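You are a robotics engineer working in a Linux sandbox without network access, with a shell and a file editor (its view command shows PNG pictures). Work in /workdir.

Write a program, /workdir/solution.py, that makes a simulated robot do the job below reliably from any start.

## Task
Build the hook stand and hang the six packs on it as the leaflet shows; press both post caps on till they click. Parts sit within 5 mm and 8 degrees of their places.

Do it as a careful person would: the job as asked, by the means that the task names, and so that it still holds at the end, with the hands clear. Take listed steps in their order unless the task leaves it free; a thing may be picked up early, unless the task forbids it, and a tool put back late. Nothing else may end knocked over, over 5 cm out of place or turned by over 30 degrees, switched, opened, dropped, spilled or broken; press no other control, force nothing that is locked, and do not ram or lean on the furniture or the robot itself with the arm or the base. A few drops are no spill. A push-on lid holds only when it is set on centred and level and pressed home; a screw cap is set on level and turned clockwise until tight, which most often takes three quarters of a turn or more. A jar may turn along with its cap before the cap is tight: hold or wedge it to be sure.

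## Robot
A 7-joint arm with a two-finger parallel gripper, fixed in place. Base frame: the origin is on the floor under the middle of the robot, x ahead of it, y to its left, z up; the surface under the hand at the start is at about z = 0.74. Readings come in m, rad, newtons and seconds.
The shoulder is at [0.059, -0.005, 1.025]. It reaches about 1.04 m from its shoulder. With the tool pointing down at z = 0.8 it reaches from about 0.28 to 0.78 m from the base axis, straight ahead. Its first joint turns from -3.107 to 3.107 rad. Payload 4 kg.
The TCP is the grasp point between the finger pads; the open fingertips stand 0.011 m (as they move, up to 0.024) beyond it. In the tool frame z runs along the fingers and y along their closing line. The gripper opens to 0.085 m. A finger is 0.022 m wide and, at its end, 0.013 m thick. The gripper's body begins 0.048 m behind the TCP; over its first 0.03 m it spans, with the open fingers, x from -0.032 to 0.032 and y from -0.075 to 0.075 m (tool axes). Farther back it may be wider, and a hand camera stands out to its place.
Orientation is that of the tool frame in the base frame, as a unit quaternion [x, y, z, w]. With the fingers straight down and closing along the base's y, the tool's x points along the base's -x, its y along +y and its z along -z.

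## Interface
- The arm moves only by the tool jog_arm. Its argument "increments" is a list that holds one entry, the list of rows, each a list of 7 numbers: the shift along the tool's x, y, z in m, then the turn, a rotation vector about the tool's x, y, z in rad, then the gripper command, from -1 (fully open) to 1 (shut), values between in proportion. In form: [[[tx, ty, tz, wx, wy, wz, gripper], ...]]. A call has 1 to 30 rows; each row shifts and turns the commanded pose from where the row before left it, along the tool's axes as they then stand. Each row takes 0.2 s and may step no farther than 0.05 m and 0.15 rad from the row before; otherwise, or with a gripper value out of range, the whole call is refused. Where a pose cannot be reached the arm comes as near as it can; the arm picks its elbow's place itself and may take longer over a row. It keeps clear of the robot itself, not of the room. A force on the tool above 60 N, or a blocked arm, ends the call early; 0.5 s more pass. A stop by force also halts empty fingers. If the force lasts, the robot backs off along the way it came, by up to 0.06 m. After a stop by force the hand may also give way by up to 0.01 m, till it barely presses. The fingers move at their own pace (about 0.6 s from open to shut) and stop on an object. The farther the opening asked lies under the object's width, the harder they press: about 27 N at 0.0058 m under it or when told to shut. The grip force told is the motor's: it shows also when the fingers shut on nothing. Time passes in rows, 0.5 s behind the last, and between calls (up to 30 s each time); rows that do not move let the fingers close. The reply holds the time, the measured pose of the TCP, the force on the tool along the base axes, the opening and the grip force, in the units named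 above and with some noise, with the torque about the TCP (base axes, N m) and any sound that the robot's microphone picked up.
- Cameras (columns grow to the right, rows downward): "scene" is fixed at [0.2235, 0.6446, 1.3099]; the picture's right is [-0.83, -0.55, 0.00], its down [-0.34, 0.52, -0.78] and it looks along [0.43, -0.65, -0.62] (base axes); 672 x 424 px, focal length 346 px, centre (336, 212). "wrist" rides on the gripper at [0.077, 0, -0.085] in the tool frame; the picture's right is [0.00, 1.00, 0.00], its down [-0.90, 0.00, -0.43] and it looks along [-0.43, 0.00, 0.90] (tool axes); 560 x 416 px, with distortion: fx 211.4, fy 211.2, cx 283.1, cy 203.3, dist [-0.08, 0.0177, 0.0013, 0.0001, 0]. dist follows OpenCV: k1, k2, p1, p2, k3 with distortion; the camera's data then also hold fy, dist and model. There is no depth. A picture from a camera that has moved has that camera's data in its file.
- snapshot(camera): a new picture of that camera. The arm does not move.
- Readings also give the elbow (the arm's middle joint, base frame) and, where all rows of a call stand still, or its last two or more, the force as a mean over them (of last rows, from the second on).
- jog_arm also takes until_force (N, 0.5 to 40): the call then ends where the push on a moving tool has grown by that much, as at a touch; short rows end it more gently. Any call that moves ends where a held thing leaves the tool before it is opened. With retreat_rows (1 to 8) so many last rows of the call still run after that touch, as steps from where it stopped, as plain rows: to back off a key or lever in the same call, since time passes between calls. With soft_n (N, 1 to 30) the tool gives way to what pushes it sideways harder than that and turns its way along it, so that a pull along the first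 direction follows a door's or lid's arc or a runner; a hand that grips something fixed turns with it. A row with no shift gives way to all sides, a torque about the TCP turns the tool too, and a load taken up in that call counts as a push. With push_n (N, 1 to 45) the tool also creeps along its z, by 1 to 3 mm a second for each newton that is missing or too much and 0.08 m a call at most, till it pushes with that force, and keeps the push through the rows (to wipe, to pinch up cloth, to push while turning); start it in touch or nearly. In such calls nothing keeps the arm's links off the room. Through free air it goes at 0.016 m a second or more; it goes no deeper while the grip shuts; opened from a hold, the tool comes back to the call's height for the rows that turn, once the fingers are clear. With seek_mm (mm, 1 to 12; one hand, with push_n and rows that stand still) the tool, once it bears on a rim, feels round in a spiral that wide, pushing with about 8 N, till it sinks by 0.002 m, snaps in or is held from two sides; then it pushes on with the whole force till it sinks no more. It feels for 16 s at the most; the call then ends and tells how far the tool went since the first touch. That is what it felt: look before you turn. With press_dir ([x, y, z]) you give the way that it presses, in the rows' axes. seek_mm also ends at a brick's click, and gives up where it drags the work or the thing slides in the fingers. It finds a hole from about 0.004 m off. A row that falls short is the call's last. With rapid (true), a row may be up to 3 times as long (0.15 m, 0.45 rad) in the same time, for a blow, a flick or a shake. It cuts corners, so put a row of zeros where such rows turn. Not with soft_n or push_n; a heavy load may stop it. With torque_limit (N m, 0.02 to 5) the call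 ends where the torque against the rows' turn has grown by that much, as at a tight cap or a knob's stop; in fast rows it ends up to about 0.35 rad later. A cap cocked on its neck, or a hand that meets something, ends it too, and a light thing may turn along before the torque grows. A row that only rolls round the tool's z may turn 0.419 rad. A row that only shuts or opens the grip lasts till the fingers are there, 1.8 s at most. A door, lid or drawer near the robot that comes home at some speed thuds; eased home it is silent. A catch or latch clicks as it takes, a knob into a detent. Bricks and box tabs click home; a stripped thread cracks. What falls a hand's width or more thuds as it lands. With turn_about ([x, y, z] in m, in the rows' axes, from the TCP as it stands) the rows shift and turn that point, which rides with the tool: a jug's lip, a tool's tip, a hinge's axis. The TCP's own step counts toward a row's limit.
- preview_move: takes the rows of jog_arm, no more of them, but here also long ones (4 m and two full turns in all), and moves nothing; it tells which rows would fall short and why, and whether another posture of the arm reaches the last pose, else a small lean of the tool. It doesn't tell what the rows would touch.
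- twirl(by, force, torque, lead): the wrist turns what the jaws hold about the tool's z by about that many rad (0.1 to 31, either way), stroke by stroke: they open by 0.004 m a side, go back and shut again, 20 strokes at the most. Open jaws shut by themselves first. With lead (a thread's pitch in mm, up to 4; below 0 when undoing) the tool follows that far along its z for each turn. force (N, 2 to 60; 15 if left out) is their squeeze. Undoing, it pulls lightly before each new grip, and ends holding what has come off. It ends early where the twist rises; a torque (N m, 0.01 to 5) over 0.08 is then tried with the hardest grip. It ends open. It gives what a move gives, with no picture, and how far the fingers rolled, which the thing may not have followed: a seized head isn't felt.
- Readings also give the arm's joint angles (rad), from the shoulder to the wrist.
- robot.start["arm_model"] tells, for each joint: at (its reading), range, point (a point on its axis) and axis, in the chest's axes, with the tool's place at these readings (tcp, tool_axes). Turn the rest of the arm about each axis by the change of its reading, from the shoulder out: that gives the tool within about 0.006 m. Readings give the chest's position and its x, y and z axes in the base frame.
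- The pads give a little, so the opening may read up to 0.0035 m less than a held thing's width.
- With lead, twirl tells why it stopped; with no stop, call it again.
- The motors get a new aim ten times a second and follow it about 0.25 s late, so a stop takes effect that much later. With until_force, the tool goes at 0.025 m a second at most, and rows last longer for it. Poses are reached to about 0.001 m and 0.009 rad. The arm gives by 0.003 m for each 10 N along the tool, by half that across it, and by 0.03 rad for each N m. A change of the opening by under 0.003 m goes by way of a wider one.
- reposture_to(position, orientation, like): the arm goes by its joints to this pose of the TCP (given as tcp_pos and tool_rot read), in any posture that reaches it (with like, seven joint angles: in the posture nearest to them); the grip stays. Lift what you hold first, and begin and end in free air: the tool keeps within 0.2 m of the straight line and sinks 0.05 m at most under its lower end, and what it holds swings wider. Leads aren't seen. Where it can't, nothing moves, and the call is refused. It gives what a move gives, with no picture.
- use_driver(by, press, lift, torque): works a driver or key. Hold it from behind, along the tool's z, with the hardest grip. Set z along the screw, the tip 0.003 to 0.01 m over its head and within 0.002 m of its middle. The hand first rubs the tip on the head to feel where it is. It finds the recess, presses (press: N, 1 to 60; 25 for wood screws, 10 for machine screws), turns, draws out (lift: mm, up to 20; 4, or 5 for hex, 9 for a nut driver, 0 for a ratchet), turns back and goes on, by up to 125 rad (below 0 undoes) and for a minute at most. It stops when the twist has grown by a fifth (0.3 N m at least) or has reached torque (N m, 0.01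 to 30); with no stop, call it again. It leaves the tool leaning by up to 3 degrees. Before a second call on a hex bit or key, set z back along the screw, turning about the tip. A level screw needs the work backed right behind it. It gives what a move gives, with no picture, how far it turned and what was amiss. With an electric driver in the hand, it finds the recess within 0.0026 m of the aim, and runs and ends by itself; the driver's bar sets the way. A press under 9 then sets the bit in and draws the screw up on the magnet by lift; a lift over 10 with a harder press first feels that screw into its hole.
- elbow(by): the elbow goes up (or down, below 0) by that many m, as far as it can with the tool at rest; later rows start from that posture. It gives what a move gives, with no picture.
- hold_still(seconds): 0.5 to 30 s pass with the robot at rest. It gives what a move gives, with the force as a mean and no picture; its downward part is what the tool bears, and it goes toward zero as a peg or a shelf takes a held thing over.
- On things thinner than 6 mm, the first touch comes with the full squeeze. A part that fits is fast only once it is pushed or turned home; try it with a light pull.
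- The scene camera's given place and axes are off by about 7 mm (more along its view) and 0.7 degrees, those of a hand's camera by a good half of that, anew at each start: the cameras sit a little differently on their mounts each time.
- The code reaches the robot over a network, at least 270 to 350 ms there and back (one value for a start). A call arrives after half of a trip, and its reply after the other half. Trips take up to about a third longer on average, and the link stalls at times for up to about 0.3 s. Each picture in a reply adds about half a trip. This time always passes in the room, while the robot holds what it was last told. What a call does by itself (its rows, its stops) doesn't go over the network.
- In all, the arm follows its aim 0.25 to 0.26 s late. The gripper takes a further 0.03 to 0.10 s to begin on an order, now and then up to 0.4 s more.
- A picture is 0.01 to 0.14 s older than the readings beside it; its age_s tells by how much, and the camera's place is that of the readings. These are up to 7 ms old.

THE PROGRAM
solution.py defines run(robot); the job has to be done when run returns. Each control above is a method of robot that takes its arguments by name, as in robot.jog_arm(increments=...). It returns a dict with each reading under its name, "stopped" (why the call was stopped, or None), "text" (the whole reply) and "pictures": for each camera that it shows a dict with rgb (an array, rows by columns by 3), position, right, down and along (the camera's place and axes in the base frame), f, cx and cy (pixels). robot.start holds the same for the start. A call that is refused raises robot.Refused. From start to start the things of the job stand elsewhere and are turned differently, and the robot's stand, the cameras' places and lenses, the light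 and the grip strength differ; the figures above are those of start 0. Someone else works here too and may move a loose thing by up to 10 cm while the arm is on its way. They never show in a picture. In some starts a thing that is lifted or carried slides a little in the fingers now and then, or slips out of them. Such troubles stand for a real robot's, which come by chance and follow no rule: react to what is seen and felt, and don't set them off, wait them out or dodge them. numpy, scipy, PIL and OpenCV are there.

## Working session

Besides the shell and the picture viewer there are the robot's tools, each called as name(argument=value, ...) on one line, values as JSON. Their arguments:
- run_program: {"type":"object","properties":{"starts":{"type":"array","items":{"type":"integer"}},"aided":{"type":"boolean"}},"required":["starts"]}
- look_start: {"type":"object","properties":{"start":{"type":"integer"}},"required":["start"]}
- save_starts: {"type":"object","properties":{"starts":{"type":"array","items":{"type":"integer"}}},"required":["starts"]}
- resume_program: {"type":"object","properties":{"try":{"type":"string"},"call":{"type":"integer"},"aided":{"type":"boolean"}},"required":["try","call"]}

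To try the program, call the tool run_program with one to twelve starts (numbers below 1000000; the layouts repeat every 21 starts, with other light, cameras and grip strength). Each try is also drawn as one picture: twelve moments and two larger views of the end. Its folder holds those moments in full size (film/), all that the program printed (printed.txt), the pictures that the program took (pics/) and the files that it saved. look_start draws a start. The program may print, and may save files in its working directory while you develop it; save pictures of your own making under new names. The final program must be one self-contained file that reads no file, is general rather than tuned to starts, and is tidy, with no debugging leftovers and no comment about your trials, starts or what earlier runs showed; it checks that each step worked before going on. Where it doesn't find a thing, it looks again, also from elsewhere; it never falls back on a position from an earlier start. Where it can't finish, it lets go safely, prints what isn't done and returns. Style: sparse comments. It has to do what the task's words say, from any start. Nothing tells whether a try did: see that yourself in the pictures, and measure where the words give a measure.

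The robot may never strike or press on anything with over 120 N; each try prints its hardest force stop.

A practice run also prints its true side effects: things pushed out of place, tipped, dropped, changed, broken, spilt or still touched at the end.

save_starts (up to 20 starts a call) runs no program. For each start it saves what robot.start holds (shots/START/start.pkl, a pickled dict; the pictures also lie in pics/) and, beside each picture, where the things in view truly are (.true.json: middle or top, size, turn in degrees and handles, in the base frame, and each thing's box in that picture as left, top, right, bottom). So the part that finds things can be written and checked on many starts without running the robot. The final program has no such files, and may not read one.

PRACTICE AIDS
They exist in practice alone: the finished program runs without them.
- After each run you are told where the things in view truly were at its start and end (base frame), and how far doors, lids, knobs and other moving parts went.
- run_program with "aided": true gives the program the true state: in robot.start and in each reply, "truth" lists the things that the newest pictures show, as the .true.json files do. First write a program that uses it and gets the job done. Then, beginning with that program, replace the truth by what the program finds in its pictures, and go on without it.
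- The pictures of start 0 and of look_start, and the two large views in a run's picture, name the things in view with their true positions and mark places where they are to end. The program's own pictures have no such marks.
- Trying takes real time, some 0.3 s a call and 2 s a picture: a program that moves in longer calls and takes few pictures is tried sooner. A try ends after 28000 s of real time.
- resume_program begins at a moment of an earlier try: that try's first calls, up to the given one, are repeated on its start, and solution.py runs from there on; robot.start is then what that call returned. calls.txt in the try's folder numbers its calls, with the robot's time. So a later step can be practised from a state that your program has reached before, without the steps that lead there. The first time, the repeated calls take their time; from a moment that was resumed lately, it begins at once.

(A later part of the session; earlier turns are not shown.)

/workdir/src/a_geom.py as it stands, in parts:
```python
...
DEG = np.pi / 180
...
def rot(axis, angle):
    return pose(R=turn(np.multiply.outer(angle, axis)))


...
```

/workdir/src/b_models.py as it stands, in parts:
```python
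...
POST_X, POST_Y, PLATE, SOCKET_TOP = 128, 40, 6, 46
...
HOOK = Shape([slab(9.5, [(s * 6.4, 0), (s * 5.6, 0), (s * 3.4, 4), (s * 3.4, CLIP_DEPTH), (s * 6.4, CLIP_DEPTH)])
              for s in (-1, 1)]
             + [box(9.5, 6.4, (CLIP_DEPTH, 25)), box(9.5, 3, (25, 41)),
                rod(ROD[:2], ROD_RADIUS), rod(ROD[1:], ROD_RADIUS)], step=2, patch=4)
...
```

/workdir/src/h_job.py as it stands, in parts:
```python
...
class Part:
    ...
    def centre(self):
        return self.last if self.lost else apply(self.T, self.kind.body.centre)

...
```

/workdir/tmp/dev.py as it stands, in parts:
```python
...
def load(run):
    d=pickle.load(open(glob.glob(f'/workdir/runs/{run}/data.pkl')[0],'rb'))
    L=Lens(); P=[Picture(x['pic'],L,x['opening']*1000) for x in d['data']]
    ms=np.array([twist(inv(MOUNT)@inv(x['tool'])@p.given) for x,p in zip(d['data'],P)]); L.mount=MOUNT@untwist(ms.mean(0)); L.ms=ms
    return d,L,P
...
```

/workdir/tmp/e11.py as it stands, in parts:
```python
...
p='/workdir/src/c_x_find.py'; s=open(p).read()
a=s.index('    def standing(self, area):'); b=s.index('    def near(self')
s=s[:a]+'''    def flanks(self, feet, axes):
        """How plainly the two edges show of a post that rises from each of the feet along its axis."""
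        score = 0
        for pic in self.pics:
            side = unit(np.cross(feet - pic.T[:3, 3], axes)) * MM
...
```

View /workdir/tmp/a.png

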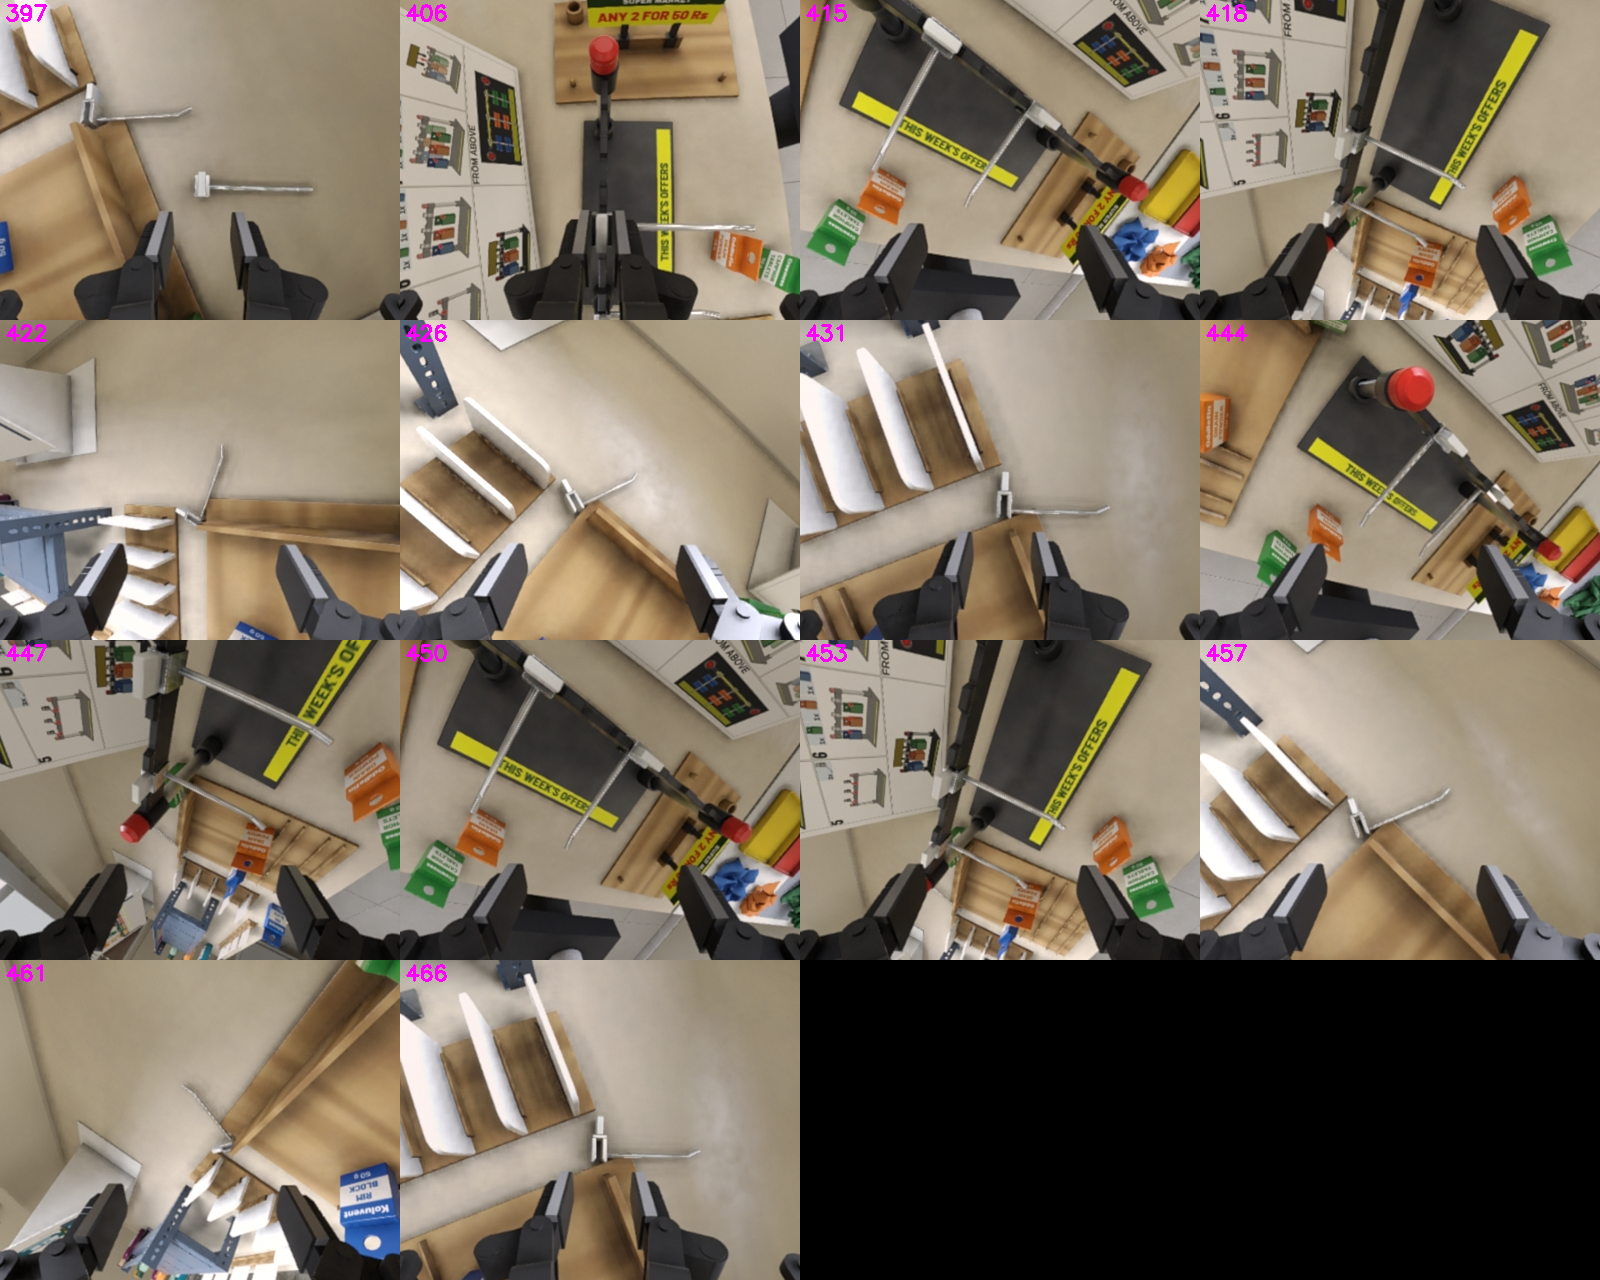

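```bash
cd /workdir; ls runs/030_start226/film; grep -n "POST_X\b.*=\|POST_Y.*=" src/b_models.py | head -3; cat > tmp/t142.py <<'E'
import numpy as np
# base, bar, 2 posts, 3 hooks, blue x2, orange x2, green x2, sign, 2 caps (mm, deg)
D={226:"473 77 763 -92;509 75 912 88;516 203 845;506 -53 845;464 158 916 -92;461 78 916 -92;458 -3 916 -92;449 158 863 88;484 157 865 -93;481 77 865 88;446 79 863 88;476 -4 865 88;442 -2 863 -93;507 75 948 88;514 203 941;504 -53 941",
227:"286 402 763 -134;312 378 912 46;225 284 845;403 468 845;333 469 916 -134;277 410 916 -134;222 353 916 -134;347 456 865 46;323 479 863 -134;290 398 865 46;266 421 863 -134;211 364 863 46;236 339 865 46;310 379 948 46;223 286 941;400 471 941",
228:"470 136 763 -92;506 134 912 88;504 7 845;513 262 845;455 55 916 -92;460 216 916 -92;458 137 916 -92;446 216 863 -92;479 215 865 88;477 136 865 -91;441 138 863 -92;440 56 863 -92;472 54 865 88;503 135 948 88;502 7 941;509 262 941",
229:"546 219 763 -96;582 216 912 -96;572 88 845;597 343 845;527 142 916 -96;543 300 916 -96;535 221 916 -96;561 298 865 85;527 301 863 -95;520 223 863 -96;553 219 865 -96;545 140 865 -96;513 144 863 84;580 215 948 84;569 88 941;595 343 941",
230:"506 128 763 -99;541 123 912 82;525 -4 845;562 249 845;482 51 916 -98;494 130 916 -98;505 208 916 -98;491 210 863 81;524 205 865 82;479 132 863 81;512 127 865 82;501 48 865 82;468 54 863 -99;539 123 948 82;559 250 941;523 -4 941",
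231:"509 39 763 177;508 3 912 -3;380 7 845;635 -5 845;430 54 916 177;590 47 916 177;511 51 916 177;590 64 863 -2;589 30 865 177;512 67 863 -2;510 32 865 178;430 36 865 177;431 70 863 178;508 5 948 -2;636 -3 941;380 9 941",
232:"520 111 763 -93;555 109 912 87;565 237 845;550 -19 845;512 191 916 -93;503 32 916 -93;507 111 916 -93;496 193 863 86;530 191 865 87;492 113 863 -93;526 110 865 87;488 33 863 87;519 31 865 87;553 108 948 87;547 -19 941;563 237 941",
233:"550 70 763 -95;586 66 912 -95;577 -61 845;600 194 845;538 70 916 -95;531 -9 916 -95;545 151 916 -95;531 152 863 86;564 150 865 -95;524 72 863 86;557 69 865 85;550 -10 865 -95;515 -7 863 85;583 67 948 85;575 -61 941;597 194 941",
234:"412 436 763 -41;436 463 912 139;534 380 845;342 549 845;464 375 916 -41;344 481 916 -41;404 428 916 -41;356 494 865 139;335 470 863 138;394 416 863 -41;416 442 865 -41;477 388 865 139;454 363 863 -41;436 461 948 139;532 379 941;340 548 941",
235:"530 125 763 -90;564 125 912 90;567 253 845;567 -3 845;516 205 916 -90;516 45 916 -90;516 124 916 -90;534 205 865 -90;501 206 862 -90;534 124 865 90;500 125 862 -90;502 45 862 -90;536 45 865 90;562 126 948 90;563 253 941;563 -3 941",
236:"328 421 763 -137;353 395 912 43;447 482 845;261 306 845;261 375 916 -137;378 484 916 -137;321 431 916 -137;367 496 863 -136;391 471 865 -137;333 418 865 43;309 442 863 -137;250 387 863 44;273 363 865 -137;351 397 948 43;260 307 941;446 483 941",
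237:"377 461 763 -46;403 485 912 134;493 395 845;315 579 845;313 510 916 -46;423 395 916 -46;368 452 916 -46;302 500 863 134;326 522 865 -46;357 441 863 134;381 464 865 134;437 408 865 -46;412 385 863 -46;400 485 948 134;314 578 941;491 393 941"}
exec(open('/workdir/src/a_geom.py').read()); exec(open('/workdir/src/b_models.py').read())
hy=HOOK.centre[1]*1000
print('POST',POST_X,POST_Y,'hook centre y',round(hy,1))
for s,t in D.items():
    P=[list(map(float,p.split())) for p in t.split(';')]; b=P[0]; R=rot(Z,b[3]*DEG)[:2,:2]
    L=np.array([(np.array(p[:2])-b[:2])@R for p in P]); ang=max(abs((p[3]-b[3]+90)%180-90) for p in P if len(p)>3)
    near=lambda p,G:min(np.linalg.norm(p-np.array(g)) for g in G)
    posts=[(-POST_X,POST_Y),(POST_X,POST_Y)]; lean=L[1]-(0,POST_Y)
    packs=[[(x,9),(x,-25)] for x in(-80,-80,0,0,80,80)]
    def errs(o): return [near(L[1]-o,[(0,POST_Y)]),max(near(p-o,[(x,POST_Y+hy) for x in(-80,0,80)]) for p in L[4:7]),max(near(p-o,g) for p,g in zip(L[7:13],packs)),near(L[13]-o,[(0,POST_Y)]),max(near(p-o,posts) for p in L[14:])]
    print(s,'posts %.1f'%max(near(p,posts) for p in L[2:4]),'| from base: bar,hooks,packs,sign,caps',np.round(errs(0),1),'| from bar',np.round(errs(lean)[1:],1),'deg',ang)
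E
python3 tmp/t142.py
python3 - <<'E'
import cv2,numpy as np,glob,os
ims=[]
for s in range(226,238):
    fs=sorted(glob.glob(f'runs/030_start{s}/pics/*_wrist.png'),key=lambda f:int(os.path.basename(f).split('_')[0]))
    im=cv2.resize(cv2.imread(fs[-1])[90:270,170:400],(400,313),interpolation=cv2.INTER_CUBIC); cv2.putText(im,str(s),(5,22),0,.8,(255,0,255),2); ims.append(im)
cv2.imwrite('tmp/a.png',np.vstack([np.hstack(ims[i:i+4]) for i in range(0,12,4)]))
E
```

```text
00_0s.png
01_40s.png
02_96s.png
03_177s.png
04_251s.png
05_357s.png
06_558s.png
07_775s.png
08_973s.png
09_1137s.png
10_1400s.png
11_1576s.png
112:POST_X, POST_Y, PLATE, SOCKET_TOP = 128, 40, 6, 46
143:BAR_IN_PLACE = Shape([Solid(s.corners / MM + (0, POST_Y, BAR_Z)) for s in BAR.solids], step=4, patch=0)
144:CAPS_IN_PLACE = Shape([Solid(CAP.corners / MM + (x, POST_Y, CAP_Z)) for x in (-POST_X, POST_X)], patch=0)
POST 128 40 hook centre y -47.7
226 posts 2.6 | from base: bar,hooks,packs,sign,caps [4.  4.5 3.3 6.  4.6] | from bar [1.4 3.3 2.  0.5] deg 1.0
227 posts 2.0 | from base: bar,hooks,packs,sign,caps [4.7 5.1 3.3 6.8 6. ] | from bar [1.3 3.5 2.2 1.3] deg 0.0
228 posts 1.5 | from base: bar,hooks,packs,sign,caps [4.  5.1 4.5 7.  5.5] | from bar [1.4 2.2 3.2 1.5] deg 1.0
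229 posts 2.3 | from base: bar,hooks,packs,sign,caps [4.  3.8 2.5 5.8 4.3] | from bar [1.  4.1 2.2 0.8] deg 1.0
230 posts 3.6 | from base: bar,hooks,packs,sign,caps [4.7 5.9 3.5 6.6 6.8] | from bar [2.  3.7 2.  2.1] deg 1.0
231 posts 2.7 | from base: bar,hooks,packs,sign,caps [4.1 4.6 4.2 6.  4.8] | from bar [1.  2.2 2.  0.7] deg 1.0
232 posts 3.2 | from base: bar,hooks,packs,sign,caps [4.9 5.3 5.8 7.  6.2] | from bar [0.6 2.2 2.2 1.3] deg 1.0
233 posts 1.7 | from base: bar,hooks,packs,sign,caps [3.9 4.4 3.2 6.9 4. ] | from bar [1.2 2.9 3.2 0.5] deg 1.0
234 posts 2.4 | from base: bar,hooks,packs,sign,caps [3.9 4.3 2.6 5.7 4.3] | from bar [1.5 4.1 2.  1.2] deg 1.0
235 posts 3.0 | from base: bar,hooks,packs,sign,caps [6.  6.4 5.1 8.1 7. ] | from bar [1.1 3.  2.2 1. ] deg 0.0
236 posts 3.5 | from base: bar,hooks,packs,sign,caps [4.  4.7 4.1 6.8 4.9] | from bar [1.2 1.4 2.8 0.9] deg 1.0
237 posts 2.6 | from base: bar,hooks,packs,sign,caps [4.7 5.1 4.1 6.9 5.2] | from bar [1.4 2.9 3.  0.9] deg 0.0
```

View /workdir/tmp/a.png

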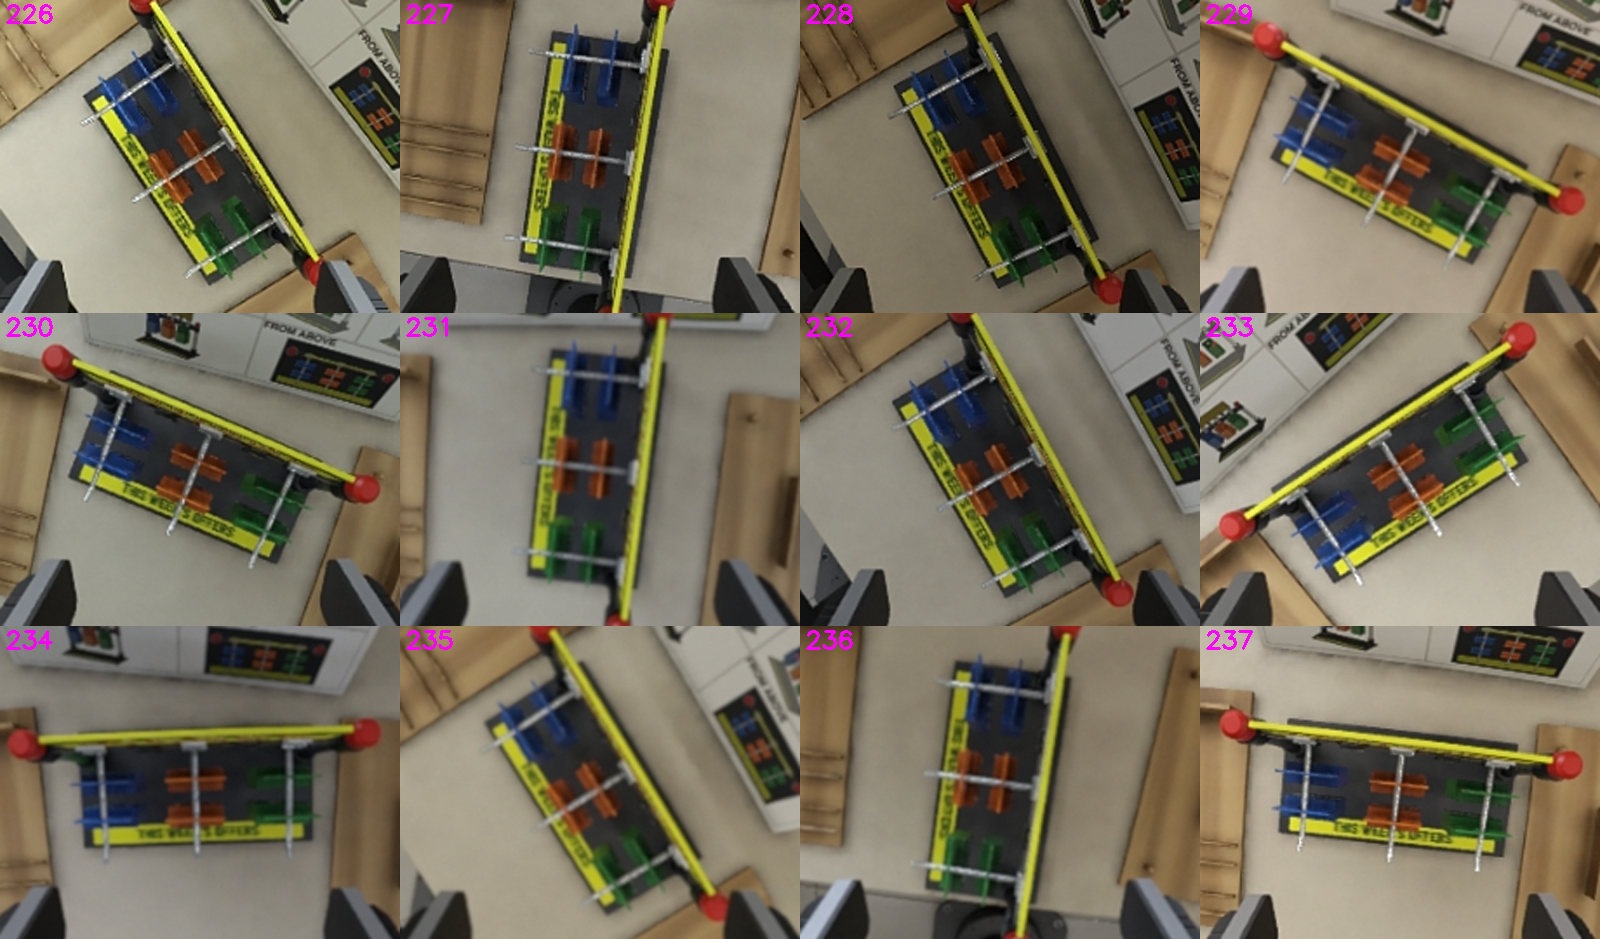

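```bash
cd /workdir; ls start0/pics shots | head -30; f=$(ls shots/*/pics/*scene*.true.json | head -1); python3 - "$f" <<'E'
import json,sys
d=json.load(open(sys.argv[1])); print(type(d), list(d)[:8] if isinstance(d,dict) else len(d))
L=d if isinstance(d,list) else next(v for v in d.values() if isinstance(v,list))
print({k for t in L for k in t}); print([t.get('name') for t in L])
E
sed -n 100,196p src/b_models.py; ls tmp | grep -i -E "leaf|lean" 
```

```text
shots:
0
1
10
11
12
13
14
15
16
17
18
19
2
20
21
22
3
4
42
5
6
7
8
9

start0/pics:
000_scene.json
000_scene.png
000_wrist.json
<class 'dict'> ['time_s', 'things']
{'name', 'yaw', 'foot_top_z', 'tilt', 'box', 'size', 'centre'}
['hook stand base', 'notched bar', 'stand post', 'stand post', 'display hook', 'rim block pack', 'rim block pack', 'display hook', 'drain powder pack', 'drain powder pack', 'display hook', 'camphor tablet pack', 'camphor tablet pack', 'header sign', 'post cap', 'post cap']
        leave = np.minimum.reduceat(np.where(rate > 0, t, np.inf), self.first, axis=1)
        return ((enter < leave) & (enter < 1 - short / np.linalg.norm(ray, axis=1)[:, None])).any(1)


def ring_marks(centre, radius, normal, sides=16):
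    R = axes_from(normal, X)
    angle = np.arange(2 * sides + 1) * np.pi / sides
    way = np.c_[np.cos(angle), np.sin(angle)] @ R[:, :2].T
    points = np.array(centre) + way * radius / np.cos(np.pi / sides)
    return [(points[i], points[i + 2], normal, -way[i + 1]) for i in range(0, 2 * sides, 2)]


POST_X, POST_Y, PLATE, SOCKET_TOP = 128, 40, 6, 46
POST_Z, BAR_Z, CAP_Z, CLIP_Z, PACK_Z = 8, 157, 191, 159, 79
POST_LENGTH, SHOULDER = 194, 150
NOTCH_FLOOR, CLIP_DEPTH = 24, 22
HOLE_Z, HOLE_RADIUS, ROD_RADIUS = 83, 7, 2.5
ROD = np.array([[0, -6.4, 8], [0, -88.4, 8], [0, -100.5, 15]])
HOOK_WEIGHT = np.array([0, -14.7, 18]) * MM

BASE = Shape([box(150, 75, (0, PLATE))] + [upright(s * POST_X, POST_Y, (PLATE, SOCKET_TOP), 15) for s in (-1, 1)],
             step=5, patch=0)
STRIP = Shape([box(135, (-69, -47), (PLATE - 0.1, PLATE))], step=5, patch=8)
POST = Shape([upright(0, 0, (0, SHOULDER), 8), upright(0, 0, (SHOULDER, POST_LENGTH - 5, POST_LENGTH), (5, 5, 3))], step=4)
BAR = Shape([box(117, 3, (0, NOTCH_FLOOR))] + [upright(s * POST_X, 0, (0, 30), 11.5) for s in (-1, 1)]
            + [Solid([(x, y, z) for y in (-3, 3) for x, z in
                      ((a, NOTCH_FLOOR), (b, NOTCH_FLOOR), (a + 2, 29), (b - 2, 29))])
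               for a, b in ((-119, -91), (-69, -51), (-29, -11), (11, 29), (51, 69), (91, 119))], step=4)
CAP = Shape([upright(0, 0, (0, 16, 20), (11, 11, 7))], patch=4)
HOOK = Shape([slab(9.5, [(s * 6.4, 0), (s * 5.6, 0), (s * 3.4, 4), (s * 3.4, CLIP_DEPTH), (s * 6.4, CLIP_DEPTH)])
              for s in (-1, 1)]
             + [box(9.5, 6.4, (CLIP_DEPTH, 25)), box(9.5, 3, (25, 41)),
                rod(ROD[:2], ROD_RADIUS), rod(ROD[1:], ROD_RADIUS)], step=2, patch=4)
PACK = Shape([box(25, 10, (0, 66)), box(25, 1, (66, 98))],
             [m for s in (-1, 1) for m in ring_marks((0, s, HOLE_Z), HOLE_RADIUS, s * Y)
              + [((-24, s * 10, z), (24, s * 10, z), s * Y, way) for z, way in ((18, Z), (46, -Z))]],
             paint=lambda p, n: 1.0 - (np.abs(n[:, 1]) > 0.9) * ((p[:, 2] < 66) | (np.hypot(p[:, 0], p[:, 2] - HOLE_Z) < HOLE_RADIUS)))
PRINT = Shape([box(25, 10, (0, 66))], step=0, patch=9, paint=lambda p, n: 0.8 * (np.abs(n[:, 1]) > 0.9))
SIGN = Shape([box(95, 2, (47, 97))] + [box((x - w, x + w), d, z) for x in (-40, 40)
                                       for w, d, z in ((10, 6.4, (0, 25)), (6, 3, (25, 47)))], step=0)
SIGN_FACE = Shape([box(95, 2, (47, 97))],
                  [((-94, 2 * s, z), (94, 2 * s, z), s * Y, way) for s in (-1, 1) for z, way in ((83, Z), (97, -Z))],
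                  step=4, patch=8, paint=lambda p, n: 1.0 - (np.abs(n[:, 1]) > 0.9) * (p[:, 2] > 83))
BAR_IN_PLACE = Shape([Solid(s.corners / MM + (0, POST_Y, BAR_Z)) for s in BAR.solids], step=4, patch=0)
CAPS_IN_PLACE = Shape([Solid(CAP.corners / MM + (x, POST_Y, CAP_Z)) for x in (-POST_X, POST_X)], patch=0)
PLATE_FACE = Shape([box(150, (-45, 75), (0, PLATE))], step=0, patch=14)


def bulk(*solids):
    return Shape(solids, step=0, patch=0)


TRAY_FACE = Shape([box(160, 115, (0, 8))], step=8, patch=25)
TRAY = bulk(box(160, 115, (0, 8)), box((127, 133), 106, (8, 48)), *[box((x - 2, x + 2), 110, (8, 12)) for x in (-41, -68, -111, -139)])
RACK = bulk(box((-95, 145), (165, 275), (0, 12)), *[box((x - 4, x + 4), (163, 277), (8, 64)) for x in range(-75, 126, 50)])
SHELVES = bulk(box((-75, 160), (310, 800), (0, 450)), box((-175, -75), (335, 800), (0, 300)), box((230, 450), (345, 800), (0, 300)))
NEXT_BENCH = bulk(box((-220, 700), (-1500, -830), (0, 70)))
BOARD_FACE = Shape([box(160, 100, (0, 8))], step=8, patch=25)
HOLDERS = [at(x, -62, 8) for x in (40, 120)]
BOARD = bulk(box(160, 100, (0, 8)), box(62, (2, 8), (8, 34)), *[upright(x, 70, (8, 34), 5) for x in (-128, 128)],
             *[upright(x, -62, (8, 34), 13) for x in (40, 120)])


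def on_sheet(y, up, **options):
    return Shape([Solid([(0.45 * s + d, v, 0.893 * s) for v in y for s in up for d in (0, 0.5)])], **options)


PANEL = on_sheet((-168, -32), (13, 83), step=5, patch=10)
MARGIN = on_sheet((-25, 40), (5, 90), step=0, patch=14)
LEAFLET = bulk(Solid([(x, y, z) for y in (-213, 213) for x, z in ((-4, 0), (128, 270), (195, 0))]))
GROUND = bulk(box(3000, 3000, (-100, 0)))


def finger_tip(opening):
    """How far the fingertips stand beyond the TCP, in mm, at an opening in mm."""
    return np.sqrt(57.5 ** 2 - (opening / 2 - 5.7) ** 2) - 33


def link(half, a, b, r):
    angle = np.arange(8) * np.pi / 4
    return slab(half, [(y + r * np.cos(t), z + r * np.sin(t)) for y, z in (a, b) for t in angle])


MOUNT = pose(np.array([77, 0, -84.6]) * MM, axes_from([-0.4303, 0, 0.9027], Y))


def hand_solids(opening):
    a, tip = opening / 2, finger_tip(opening)
    finger = [slab(11, [(a, tip), (a + 8, tip), (a + 13, tip - 5), (a + 13, tip - 38), (a, tip - 38)]),
              slab(14, [(a + 2, tip - 36), (a + 14, tip - 30), (a + 32, tip - 49), (a + 28, tip - 57), (a + 2, tip - 50)]),
              link(19.5, (13.2, -77.5), (a + 7.5, tip - 45), 7.5),
              link(14, (62, -89.5), (68, -39), 6.5), link(11, (30.6, -83.5), (62, -89.5), 7)]
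    camera = Solid(apply(MOUNT, box(18, 22, (-28, -1)).corners) / MM)
    return (finger + [Solid(s.corners * [1, -1, 1] / MM) for s in finger]
            + [box(30, 38, (-100, -56)), rod([(0, 0, -85), (0, 0, -150)], (38, 44), 12), camera,
               box((35, 80), 22, (-135, -108)), box((40, 82), 46, (-190, -135)), box((-58, -35), 20, (-135, -95))])

harness_clean.py
```

View /workdir/start0/pics/000_scene.png

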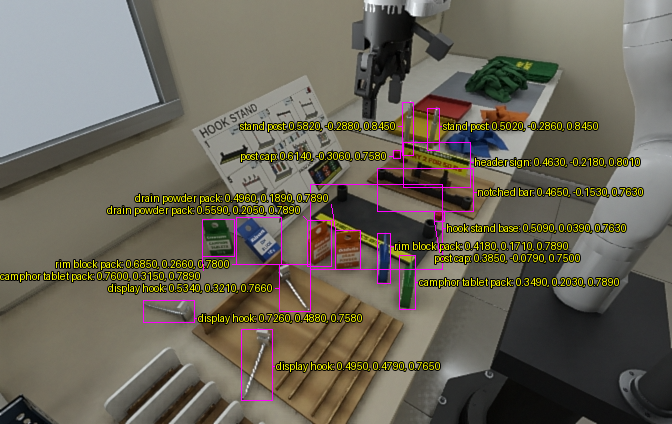

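```bash
cd /workdir; export OMP_NUM_THREADS=1 OPENBLAS_NUM_THREADS=1; cat tmp/harness_clean.py; cat > tmp/t143.py <<'E'
exec(open('/workdir/tmp/dev.py').read())
for run in sys.argv[1:]:
    d=pickle.loads(b''.join(open(f,'rb').read() for f in sorted(glob.glob(f'/workdir/runs/{run}/rec*.p[ak]*'))))
    calls,events=d['calls'],d['events']; print(run)
    steps=[(e['call'],e['what']) for e in events if e['what']=='---']+[(len(calls),'end')]
    base=None; seen={}
    k0=0
    for k1,_ in steps:
        for c in calls[k0:k1]:
            tr=c[2].get('truth')
            if not tr: continue
            tr=tr['things'] if isinstance(tr,dict) else tr
            for t in tr:
                if t['name']=='hook stand base': base=t
            if base is None: continue
            R=rot(Z,base['yaw']*DEG)[:3,:3]
            for t in tr:
                p=(np.array(t['centre'])-base['centre'])@R*1000
                if abs(p[1]-40)<12 and abs(p[0])<140 and t['name'] in('stand post','notched bar','post cap','header sign') and p[2]<190:
                    seen[t['name'].split()[-1]+('LR'[int(p[0]>0)] if abs(p[0])>50 else '')]=(round(40-p[1],1),t.get('tilt'))
        k0=k1
        print('  ',k1,' '.join(f'{k} {v[0]}/{v[1]}' for k,v in seen.items()))
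E
python3 tmp/t143.py 028_start204 028_start205 028_start210
```

```text
import pickle, time, traceback
_LOG, _CALLS, _EVENTS, _run = None, [], [], run
NAME={'base':'hook stand base','post':'stand post','bar':'notched bar','cap':'post cap','hook':'display hook','sign':'header sign','blue':'rim block pack','orange':'drain powder pack','green':'camphor tablet pack'}
def _fmt(v):
    if isinstance(v,np.ndarray): return '['+' '.join(f'{x:.1f}' if np.abs(v).max()>1.5 else f'{x:.3f}' for x in v.ravel())+']'
    if isinstance(v,(float,np.floating)): return f'{v:.2f}'
    return str(v).replace('\n',' | ')
def note(*a,part=None,dump=None):
    extra=''; last=_CALLS[-1][2] if _CALLS else {}
    if part is not None and last.get('truth') is not None:
        c=apply(part[1],part[0].kind.body.centre); ts=[t for t in last['truth'] if t['name']==NAME[part[0].kind.name]]
        if ts:
            t=min(ts,key=lambda t:np.linalg.norm(c-t['centre'])); e=(c-t['centre'])*1000
            extra=f" <err {e[0]:.1f},{e[1]:.1f},{e[2]:.1f} t{np.arccos(np.clip(part[1][2,2],-1,1))/DEG:.0f}/{t['tilt']:.0f}>"
    j=_JOB[0] if _JOB else None
    if j is not None:
        _EVENTS.append(dict(what=a[0],call=len(_CALLS),fix=j.arm.lens.fix,gain=j.arm.lens.gain,stand=j.stand,top=j.top,tray=j.tray,board=j.board,leaflet=j.leaflet,
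            parts=[(p.kind.name,p.T,j.slots.index(p.slot) if p.slot else None,p is j.held,p.last) for p in j.parts],load=j.arm.load and j.arm.load[1],T=j.arm.T.copy(),q=j.arm.q,
            part=part and (part[0].kind.name,part[1],j.parts.index(part[0]) if part[0] in j.parts else None)))
    if _LOG: print(len(_CALLS),f"{_now():.0f}s",f'c{time.process_time():.0f}',f'w{(time.time()-_T0)/60:.0f}',*map(_fmt,a),extra,file=_LOG,flush=True)
_JOB=[]; _N=[0]; _T0=time.time(); _LIMIT=56
_init=Job.__init__
def _init2(self,robot): _init(self,robot); _JOB[:]=[self]
Job.__init__=_init2
import random
_ODDS={"post":0,"bar":0,"cap":0,"hook":0,"pack":0,"sign":0}
_WANT={k for k,p in _ODDS.items() if random.SystemRandom().random()<p}
def _stage(r,k):
    j=_JOB[0]; R=random.SystemRandom()
    if not (j.held and j.arm.load): return
    name=j.held.kind.name; name=name if name in _ODDS else 'pack'
    if name not in _WANT or R.random()>(0.6 if name in ('bar','sign') else 0.3): return
    q=j.arm.q+R.uniform(.1,.8)*(np.array(k['like'])-j.arm.q); T=j.arm.kin.forward(q[None])[0][0]
    try: r.reposture_to(position=T[:3,3].tolist(),like=q.tolist(),orientation=Rotation.from_matrix(T[:3,:3]).as_quat().tolist())
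    except r.Refused: return
    _WANT.discard(name); note('STAGED',name,apply(inv(j.tray),T[:3,3])*1000)
    r.jog_arm(increments=[[[0.0]*6+[float(np.clip(1-(j.arm.opening+25)/42.5,-1,1))]]*4])
    return r.jog_arm(increments=[[[0.0]*6+[1.0]]])
class _Rec:
    def __init__(s,r): s.r,s.start,s.Refused=r,r.start,r.Refused
    def __getattr__(s,name):
        def call(**k):
            if time.time()-_T0>_LIMIT*60: raise RuntimeError('wall clock')
            try: out=name=='reposture_to' and _stage(s.r,k) or getattr(s.r,name)(**k)
            except s.Refused as e:
                _CALLS.append((name,k,dict(refused=str(e),time_s=_CALLS[-1][2].get('time_s',0) if _CALLS else 0))); raise
            keep=dict(out); keep['pictures']={c:{**p,'rgb':cv2.imencode('.png',np.ascontiguousarray(p['rgb']))[1]} for c,p in (out.get('pictures') or {}).items()}
            if keep['pictures']:
                with open(f'pics{_N[0]//60}.bin','ab') as f: pickle.dump((len(_CALLS),keep['pictures']),f)
                _N[0]+=1; keep['pictures']={}
            _CALLS.append((name,k,keep))
            if out.get('heard') and 'snap' not in str(out['heard']) or out.get('stopped') and 'as much as was asked' not in out['stopped']: note('!!',name,out.get('heard'),out.get('stopped'))
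            return out
        return call
def run(robot):
    global _LOG
    _LOG=open('log.txt','w')
    try: _run(_Rec(robot))
    except Exception: traceback.print_exc(file=_LOG); print(traceback.format_exc()[-200:])
    finally:
        import resource; note('end','MB',resource.getrusage(0).ru_maxrss//1024); _LOG.flush()
        b=pickle.dumps(dict(start=dict(robot.start),calls=_CALLS,events=_EVENTS))
        for k in range(0,len(b),30000000): open(f'rec{k//30000000}.part','wb').write(b[k:k+30000000])
def _now(): return max([c[2].get('time_s',0) for c in _CALLS[-3:]]+[0])
028_start204
   49 
   86 postL 0.5/0
   123 postL 0.5/0
   163 postL 0.5/0 postR -0.2/0
   198 postL 0.4/0 postR -0.2/0 bar -0.3/0
   241 postL 0.4/0 postR -0.2/0 bar -0.3/0 capL 0.4/0
   282 postL 0.4/0 postR -0.2/0 bar -0.3/0 capL 0.4/0 capR -0.2/0
   317 postL 0.4/0 postR -0.2/0 bar 0.7/0 capL 0.4/0 capR -0.2/0
   351 postL 0.4/0 postR -0.2/0 bar 0.7/1 capL 0.4/0 capR -0.2/0
   394 postL 0.4/0 postR -0.2/0 bar 0.7/1 capL 0.4/0 capR -0.2/0
   430 postL 0.4/0 postR -0.2/0 bar 0.7/2 capL 0.4/0 capR -0.2/0
   470 postL 1.4/0 postR 0.8/0 bar 1.7/2 capL 1.5/0 capR 0.8/0
   512 postL 1.4/0 postR 0.8/0 bar 1.7/2 capL 1.5/0 capR 0.8/0
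   551 postL 1.5/1 postR 0.8/1 bar 1.7/2 capL 2.5/1 capR 1.8/1
   591 postL 1.5/1 postR 0.8/1 bar 2.7/2 capL 2.5/1 capR 1.8/1
   643 postL 2.5/1 postR 0.8/1 bar 3.7/3 capL 4.5/1 capR 3.8/1
   685 postL 2.5/1 postR 0.8/1 bar 3.7/3 capL 4.5/1 capR 3.8/1
   738 postL 2.5/1 postR 0.8/1 bar 3.7/3 capL 4.5/1 capR 3.8/1
   780 postL 2.5/1 postR 0.8/1 bar 3.7/3 capL 4.5/1 capR 3.8/1
   816 postL 2.5/1 postR 0.8/1 bar 3.7/3 capL 4.5/1 capR 3.8/1
   856 postL 2.5/1 postR 1.8/1 bar 3.7/3 capL 4.5/1 capR 3.8/1
   912 postL 2.5/1 postR 1.8/1 bar 3.7/3 capL 4.5/1 capR 3.8/1
   986 postL 2.5/1 postR 0.8/1 bar 3.7/3 capL 4.5/1 capR 3.8/1 sign 5.6/3
028_start205
   59 
   88 
   130 postL -0.5/0
   168 postL -0.5/0 postR 0.5/0
   201 postL -0.5/0 postR 0.5/0 bar -0.0/0
   237 postL 0.5/0 postR 0.5/0 bar 1.0/0 capL 0.5/0
   271 postL 0.5/0 postR 0.5/0 bar 1.0/0 capL 0.5/0 capR 0.5/0
   309 postL 0.5/0 postR 1.5/0 bar 1.0/0 capL 0.5/0 capR 1.5/0
   343 postL 0.5/0 postR 1.5/0 bar 1.0/1 capL 0.5/0 capR 1.5/0
   370 postL 0.5/0 postR 1.5/0 bar 1.0/1 capL 0.5/0 capR 1.5/0
   407 postL 0.5/0 postR 1.5/0 bar 1.0/2 capL 0.5/0 capR 1.5/0
   454 postL 0.5/1 postR 1.5/1 bar 2.0/2 capL 1.5/1 capR 2.5/1
   495 postL -0.5/0 postR 0.5/0 bar 1.0/2 capL -0.5/0 capR 0.5/0
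   541 postL 1.5/1 postR 2.5/1 bar 3.0/2 capL 2.5/1 capR 3.5/1
   583 postL -0.5/0 postR 0.5/0 bar 1.0/2 capL -0.5/0 capR 0.5/0
   619 postL 1.5/1 postR 2.5/1 bar 3.0/3 capL 2.5/1 capR 3.5/1
   655 postL 1.5/1 postR 2.5/1 bar 3.0/3 capL 2.5/1 capR 3.5/1
   696 postL 1.5/1 postR 2.5/1 bar 3.0/3 capL 3.5/1 capR 3.5/1
   735 postL 1.5/1 postR 2.5/1 bar 4.0/3 capL 3.5/1 capR 4.5/1
   771 postL 1.5/1 postR 2.5/1 bar 4.0/3 capL 3.5/1 capR 4.5/1
   809 postL 1.5/1 postR 2.5/1 bar 4.0/3 capL 3.5/1 capR 4.5/1
   849 postL 1.5/1 postR 2.5/1 bar 4.0/3 capL 3.5/1 capR 4.5/1
   905 postL 1.5/1 postR 2.5/1 bar 4.0/3 capL 3.5/1 capR 4.5/1
   932 postL 1.5/1 postR 2.5/1 bar 4.0/3 capL 3.5/1 capR 4.5/1
   1004 postL 1.5/1 postR 2.5/1 bar 4.0/3 capL 3.5/1 capR 4.5/1 sign 6.0/3
028_start210
   50 
   91 postL 1.7/0
   129 postL 1.7/0 postR -0.8/0
   167 postL 1.7/0 postR -0.8/0 bar -0.0/0
   201 postL 1.7/0 postR -0.8/0 bar -0.0/0
   242 postL 1.7/0 postR -0.8/0 bar -0.0/1 capL 1.7/0
   273 postL 1.7/0 postR -0.8/0 bar -0.0/1 capL 1.7/0 capR -0.8/0
   308 postL 1.7/0 postR -0.8/0 bar -0.0/0 capL 1.7/0 capR -0.8/0
   341 postL 1.7/0 postR -0.8/0 bar 0.9/1 capL 1.7/0 capR -0.8/0
   368 postL 1.7/0 postR -0.8/0 bar 0.9/1 capL 1.7/0 capR -0.8/0
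   403 postL 1.7/0 postR -0.8/0 bar 0.9/2 capL 1.7/0 capR -0.8/0
   472 postL 2.7/1 postR 1.2/1 bar 3.9/3 capL 4.7/1 capR 2.3/1
   516 postL 2.7/1 postR 1.3/1 bar 4.0/3 capL 4.7/1 capR 2.3/1
   565 postL 2.7/1 postR 1.3/1 bar 4.0/3 capL 4.7/1 capR 2.3/1
   608 postL 1.7/0 postR -0.8/0 bar 0.9/2 capL 1.7/0 capR -0.7/0
   649 postL 2.7/1 postR 1.3/1 bar 4.0/3 capL 4.7/1 capR 2.3/1
   687 postL 2.7/1 postR 1.3/1 bar 4.0/3 capL 4.7/1 capR 2.3/1
   723 postL 2.7/1 postR 1.3/1 bar 4.0/3 capL 4.7/1 capR 2.3/1
   784 postL 2.7/1 postR 1.3/1 bar 4.0/3 capL 4.7/1 capR 3.3/1
   822 postL 2.7/1 postR 1.3/1 bar 4.0/3 capL 4.7/1 capR 3.3/1
   848 postL 2.7/1 postR 1.3/1 bar 4.0/3 capL 4.7/1 capR 3.3/1
   890 postL 2.7/1 postR 1.3/1 bar 4.0/3 capL 4.7/1 capR 3.3/1
   947 postL 2.7/1 postR 1.3/1 bar 4.0/3 capL 4.7/1 capR 3.3/1
   1012 postL 2.7/1 postR 1.3/1 bar 4.0/3 capL 4.7/1 capR 3.3/1
   1051 postL 2.7/1 postR 1.3/1 bar 4.0/3 capL 4.7/1 capR 3.3/1
   1090 postL 2.7/1 postR 1.3/1 bar 4.0/3 capL 4.7/1 capR 3.3/1
   1281 postL 2.7/1 postR 1.3/1 bar 4.0/3 capL 4.7/1 capR 3.3/1
   1311 postL 2.7/1 postR 1.3/1 bar 4.0/3 capL 4.7/1 capR 3.3/1
   1389 postL 2.7/1 postR 1.3/1 bar 4.0/3 capL 4.7/1 capR 3.3/1 sign 6.9/4
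```

```bash
cd /workdir; export OMP_NUM_THREADS=1 OPENBLAS_NUM_THREADS=1; cat > tmp/t144.py <<'E'
exec(open('/workdir/tmp/dev.py').read())
rows=[]
for run in sorted(glob.glob('/workdir/runs/02[3478]_start*')):
    try: d=pickle.loads(b''.join(open(f,'rb').read() for f in sorted(glob.glob(f'{run}/rec*.p[ak]*'))))
    except Exception: continue
    seen={}; base=None; first=None
    for c in d['calls']:
        tr=c[2].get('truth')
        if not tr: continue
        for t in tr:
            if t['name']=='hook stand base': base=t
        if base is None: continue
        R=rot(Z,base['yaw']*DEG)[:3,:3]
        for t in tr:
            p=(np.array(t['centre'])-base['centre'])@R*1000; z=t['centre'][2]
            z0={'stand post':.845,'notched bar':.912,'post cap':.941,'header sign':.948}.get(t['name'])
            if z0 and abs(z-z0)<.0025 and abs(p[1]-40)<12 and abs(p[0])<140:
                seen[t['name'].split()[-1]+('LR'[int(p[0]>0)] if abs(p[0])>50 else '')]=40-p[1]
        if first is None and 'capL' in seen and 'capR' in seen: first=(seen['postL']+seen['postR'])/2 if 'postL' in seen and 'postR' in seen else None
    if 'sign' in seen and len(seen)==6 and first is not None:
        rows.append((first,(seen['postL']+seen['postR'])/2,(seen['capL']+seen['capR'])/2,seen['bar'],seen['sign']))
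r=np.array(rows); th=(r[:,2]-r[:,1])/96; f=r[:,1]-97*th
print(len(r),'first, mid, cap, bar, sign',r.mean(0).round(2),r.std(0).round(2)); print('tilt',np.degrees(th).mean().round(2),'foot',f.mean().round(2),'rim',(f+38*th).mean().round(2))
print('cap',np.sort(r[:,2]).round(1)); print('corr first/cap',np.corrcoef(r[:,0],r[:,2])[0,1].round(2))
E
timeout 300 python3 tmp/t144.py; cat src/g_grips.py | sed -n 1,70p; grep -h -A4 -E "in hand.*" runs/028_start204/log.txt | tail -12 | cut -c1-200
```

```text
36 first, mid, cap, bar, sign [-0.48  2.1   4.69  4.33  6.89] [0.55 0.5  0.95 0.87 1.23]
tilt 1.55 foot -0.53 rim 0.5
cap [3.1 3.3 3.3 3.4 3.5 3.6 3.7 3.9 4.  4.  4.  4.1 4.4 4.5 4.5 4.5 4.6 4.6 4.6 4.8 4.9 5.  5.  5.  5.  5.  5.  5.1 5.1 5.5 5.5 6.1 6.4 6.5 6.6 6.7]
corr first/cap -0.16


# ---------------------------------------------------------------- grips

LOOSE = 4


class Grips:
    """The ways to hold a shape, as tool poses in its frame.

    A family gives the points to hold, the closing line, the width there, the turns in degrees about that line,
    how far the fingertips go past the point, and a cost. From a cost of LOOSE on, a grip is only good for moving.
    """

    def __init__(self, shape, *families):
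        rows = []
        for points, closing, width, angles, depths, cost in families:
            down = Y if closing[2] else -Z
            for (k, point), angle, (j, depth), side in itertools.product(enumerate(points), angles, enumerate(depths), (1, -1)):
                z, y = turn(closing * angle * DEG) @ down, closing * side
                T = pose((point + z * (depth - finger_tip(width))) * MM, np.c_[np.cross(y, z), y, z])
                way_in = np.array([T @ at(z=-back) for back in (0, 15, 35)])
                if gap(hand_cloud(width + 8), way_in, [(shape, np.eye(4))]).min() > 2 * MM and (
                        gap(hand_cloud(width + 1), T[None], [(shape, np.eye(4))])[0] > 0.2 * MM):
                    rows.append((T, width, cost + 0.25 * (k + j) + 0.6 * abs(angle) * DEG * (cost < LOOSE), cost >= LOOSE))
        self.T, self.width, self.cost, self.loose = map(np.array, zip(*rows))


def both_ways(*angles):
    return sorted({s * a for a in angles for s in (1, -1)})


def bites(angle, *reaches):
    """The depths at which the corner of a slanting fingertip gets that far past the middle of a rod."""
    return (np.array(reaches) - 11 * abs(np.cos(angle * DEG))) / np.sin(angle * DEG)


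PACK_GRIPS = Grips(PACK, ([(0, 0, 56), (0, 0, 44), (0, 0, 33)], X, 50,
                          (0, 10, 20, 25, 30, 35, 40, 50, 60, 75, 90, 110, 180), (14, 8, 3), 0),
                   ([(0, 0, 64)], X, 50, (0, 10, 20, 25), (6, 3.5), 0.7),
                   ([(0, -4, 48), (0, -4, 33)], X, 50, (30, 40, 50, 60, 120, 130, 140, 150), (4,), 0.7),
                   ([(0, 0, 20), (0, 0, 10)], X, 50, (45, 60, 75, 90, 110, 130), (8, 3), 1),
                   ([(0, 0, 52), (0, 0, 38)], Y, 20, (0, 10, 20, 30, 45, 60, 90, 120), (14, 6), 0.8))
GRIPS = {
    'post': Grips(POST, ([(0, 0, 138), (0, 0, 115)], X, 16, (0, 15, 30, 45, 60, 75, 90), (12, 6), 0),
                  *[([(0, 0, 125), (0, 0, 85)], X, 16, [a], bites(a, 6, 4), 1.5) for a in (90, 75, 60, 45)],
                  *[([(0, 0, z) for z in heights], X, width, [a], bites(a, 6, 4, 2), cost) for a in (40, 65, 90, 115, 140)
                    for heights, width, cost in (((85, 130, 35, 12), 16, 5), ((172,), 10, 6))]),
    'bar': Grips(BAR, ([(0, 0, 14), (40, 0, 14)], Y, 6, both_ways(0, 15, 30, 45), (9, 4), 0),
                 ([(20, 0, 14.5), (60, 0, 14.5)], Z, 29, both_ways(0, 20, 40, 140, 160, 180), (8, 3, 1), 2),
                 ([(20, 0, 25), (60, 0, 25)], Y, 6, both_ways(0, 20, 40), (5,), 4)),
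    'cap': Grips(CAP, ([(0, 0, 11)], X, 22, (0, 15, 30, 45, 55, 90, 125, 135), (7, 4, 1), 0),
                 ([(0, 0, 7)], X, 22, (125, 135, 145, 180), (4, 1, -2), 4)),
    'hook': Grips(HOOK, ([(0, 0, 22), (0, 0, 25)], Y, 12.8, both_ways(0, 15, 30, 45), (7, 3), 0),
                  *[([(s * 4, 0, z)], Y, 12.8, s * np.array(angles), (7, 3), 0.3) for s in (-1, 1)
                    for z, angles in ((16, (30, 40, 50)), (21, (45, 60, 75)), (25, (75, 90, 105, 120)))],
                  ([(0, 0, 30)], X, 19, both_ways(0, 15, 30, 45), (10,), 2),
                  *[([(s * 6.5, 0, 24)], Y, 12.8, [s * 135], (7, 3), 4) for s in (-1, 1)],
                  ([(0, 0, 20.5)], Z, 41, both_ways(60, 75, 90, 105, 120), (5,), 4),
                  *[([(0, -30, 8), (0, -55, 8), (0, -78, 8)], way, 5,
                     both_ways(*angles) if way[2] else both_ways(*np.subtract(angles, 90), 180), (depth,), 5)
                    for way in (X, Z, unit(X + Z), unit(X - Z))
                    for angles, depth in (((90,), 1), ((70, 110), -2), ((45, 135), -7))],
                  ([(0, -97, 13)], X, 5, (20, 40, 60), (1, -4), 5.5)),
    'sign': Grips(SIGN, ([(0, 0, 80), (30, 0, 80)], Y, 4, both_ways(0, 15, 30, 45), (12,), 0),
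                  ([(40, 0, 14), (40, 0, 19)], X, 20, both_ways(45, 55, 65, 75, 90, 110, 130), (2, -1, -4), 4)),
    'blue': PACK_GRIPS, 'orange': PACK_GRIPS, 'green': PACK_GRIPS}
BACK = 60


--
839 1892s c167 w27 in hand 0.69 0.69 [0.0 -0.0 0.2 0.2 -4.2 0.0]  <err -2.0,0.8,-0.3 t0/0>
839 1892s c167 w27 stand 0.93 0.13 [-0.019 -0.002 -0.001 0.001 0.001 0.900] 
844 1901s c167 w27 thread False [-0.543 -0.322 -0.601] [-0.400 0.200 -0.700] 
856 1926s c168 w27 lean 0.73 [0.8 36.5 171.6] 
856 1926s c168 w27 sight hook 0.65 1.35 0.99 [-0.5 -0.0 -0.2 15.9 0.1 -6.9]  <err -1.5,0.2,-0.6 t5/5>
--
935 2073s c177 w29 in hand 0.79 0.79 [-0.006 0.043 0.053 1.113 -1.147 0.826]  <err -1.7,0.8,-0.3 t1/1>
935 2073s c177 w29 stand 0.96 0.56 [-0.137 -0.427 -0.000 -0.000 0.000 -0.722] 
939 2081s c178 w29 in 0 True [-0.6 -0.4 -0.6 -3.1 1.0 -4.8] [-1.000 0.500 1.200] False 
951 2107s c178 w29 lean 0.74 [0.2 36.3 171.5] 
951 2107s c179 w29 sight sign 0.80 1.90 1.39 [0.5 -0.6 0.2 24.2 0.2 1.0]  <err -1.9,0.6,-0.3 t3/3>
```

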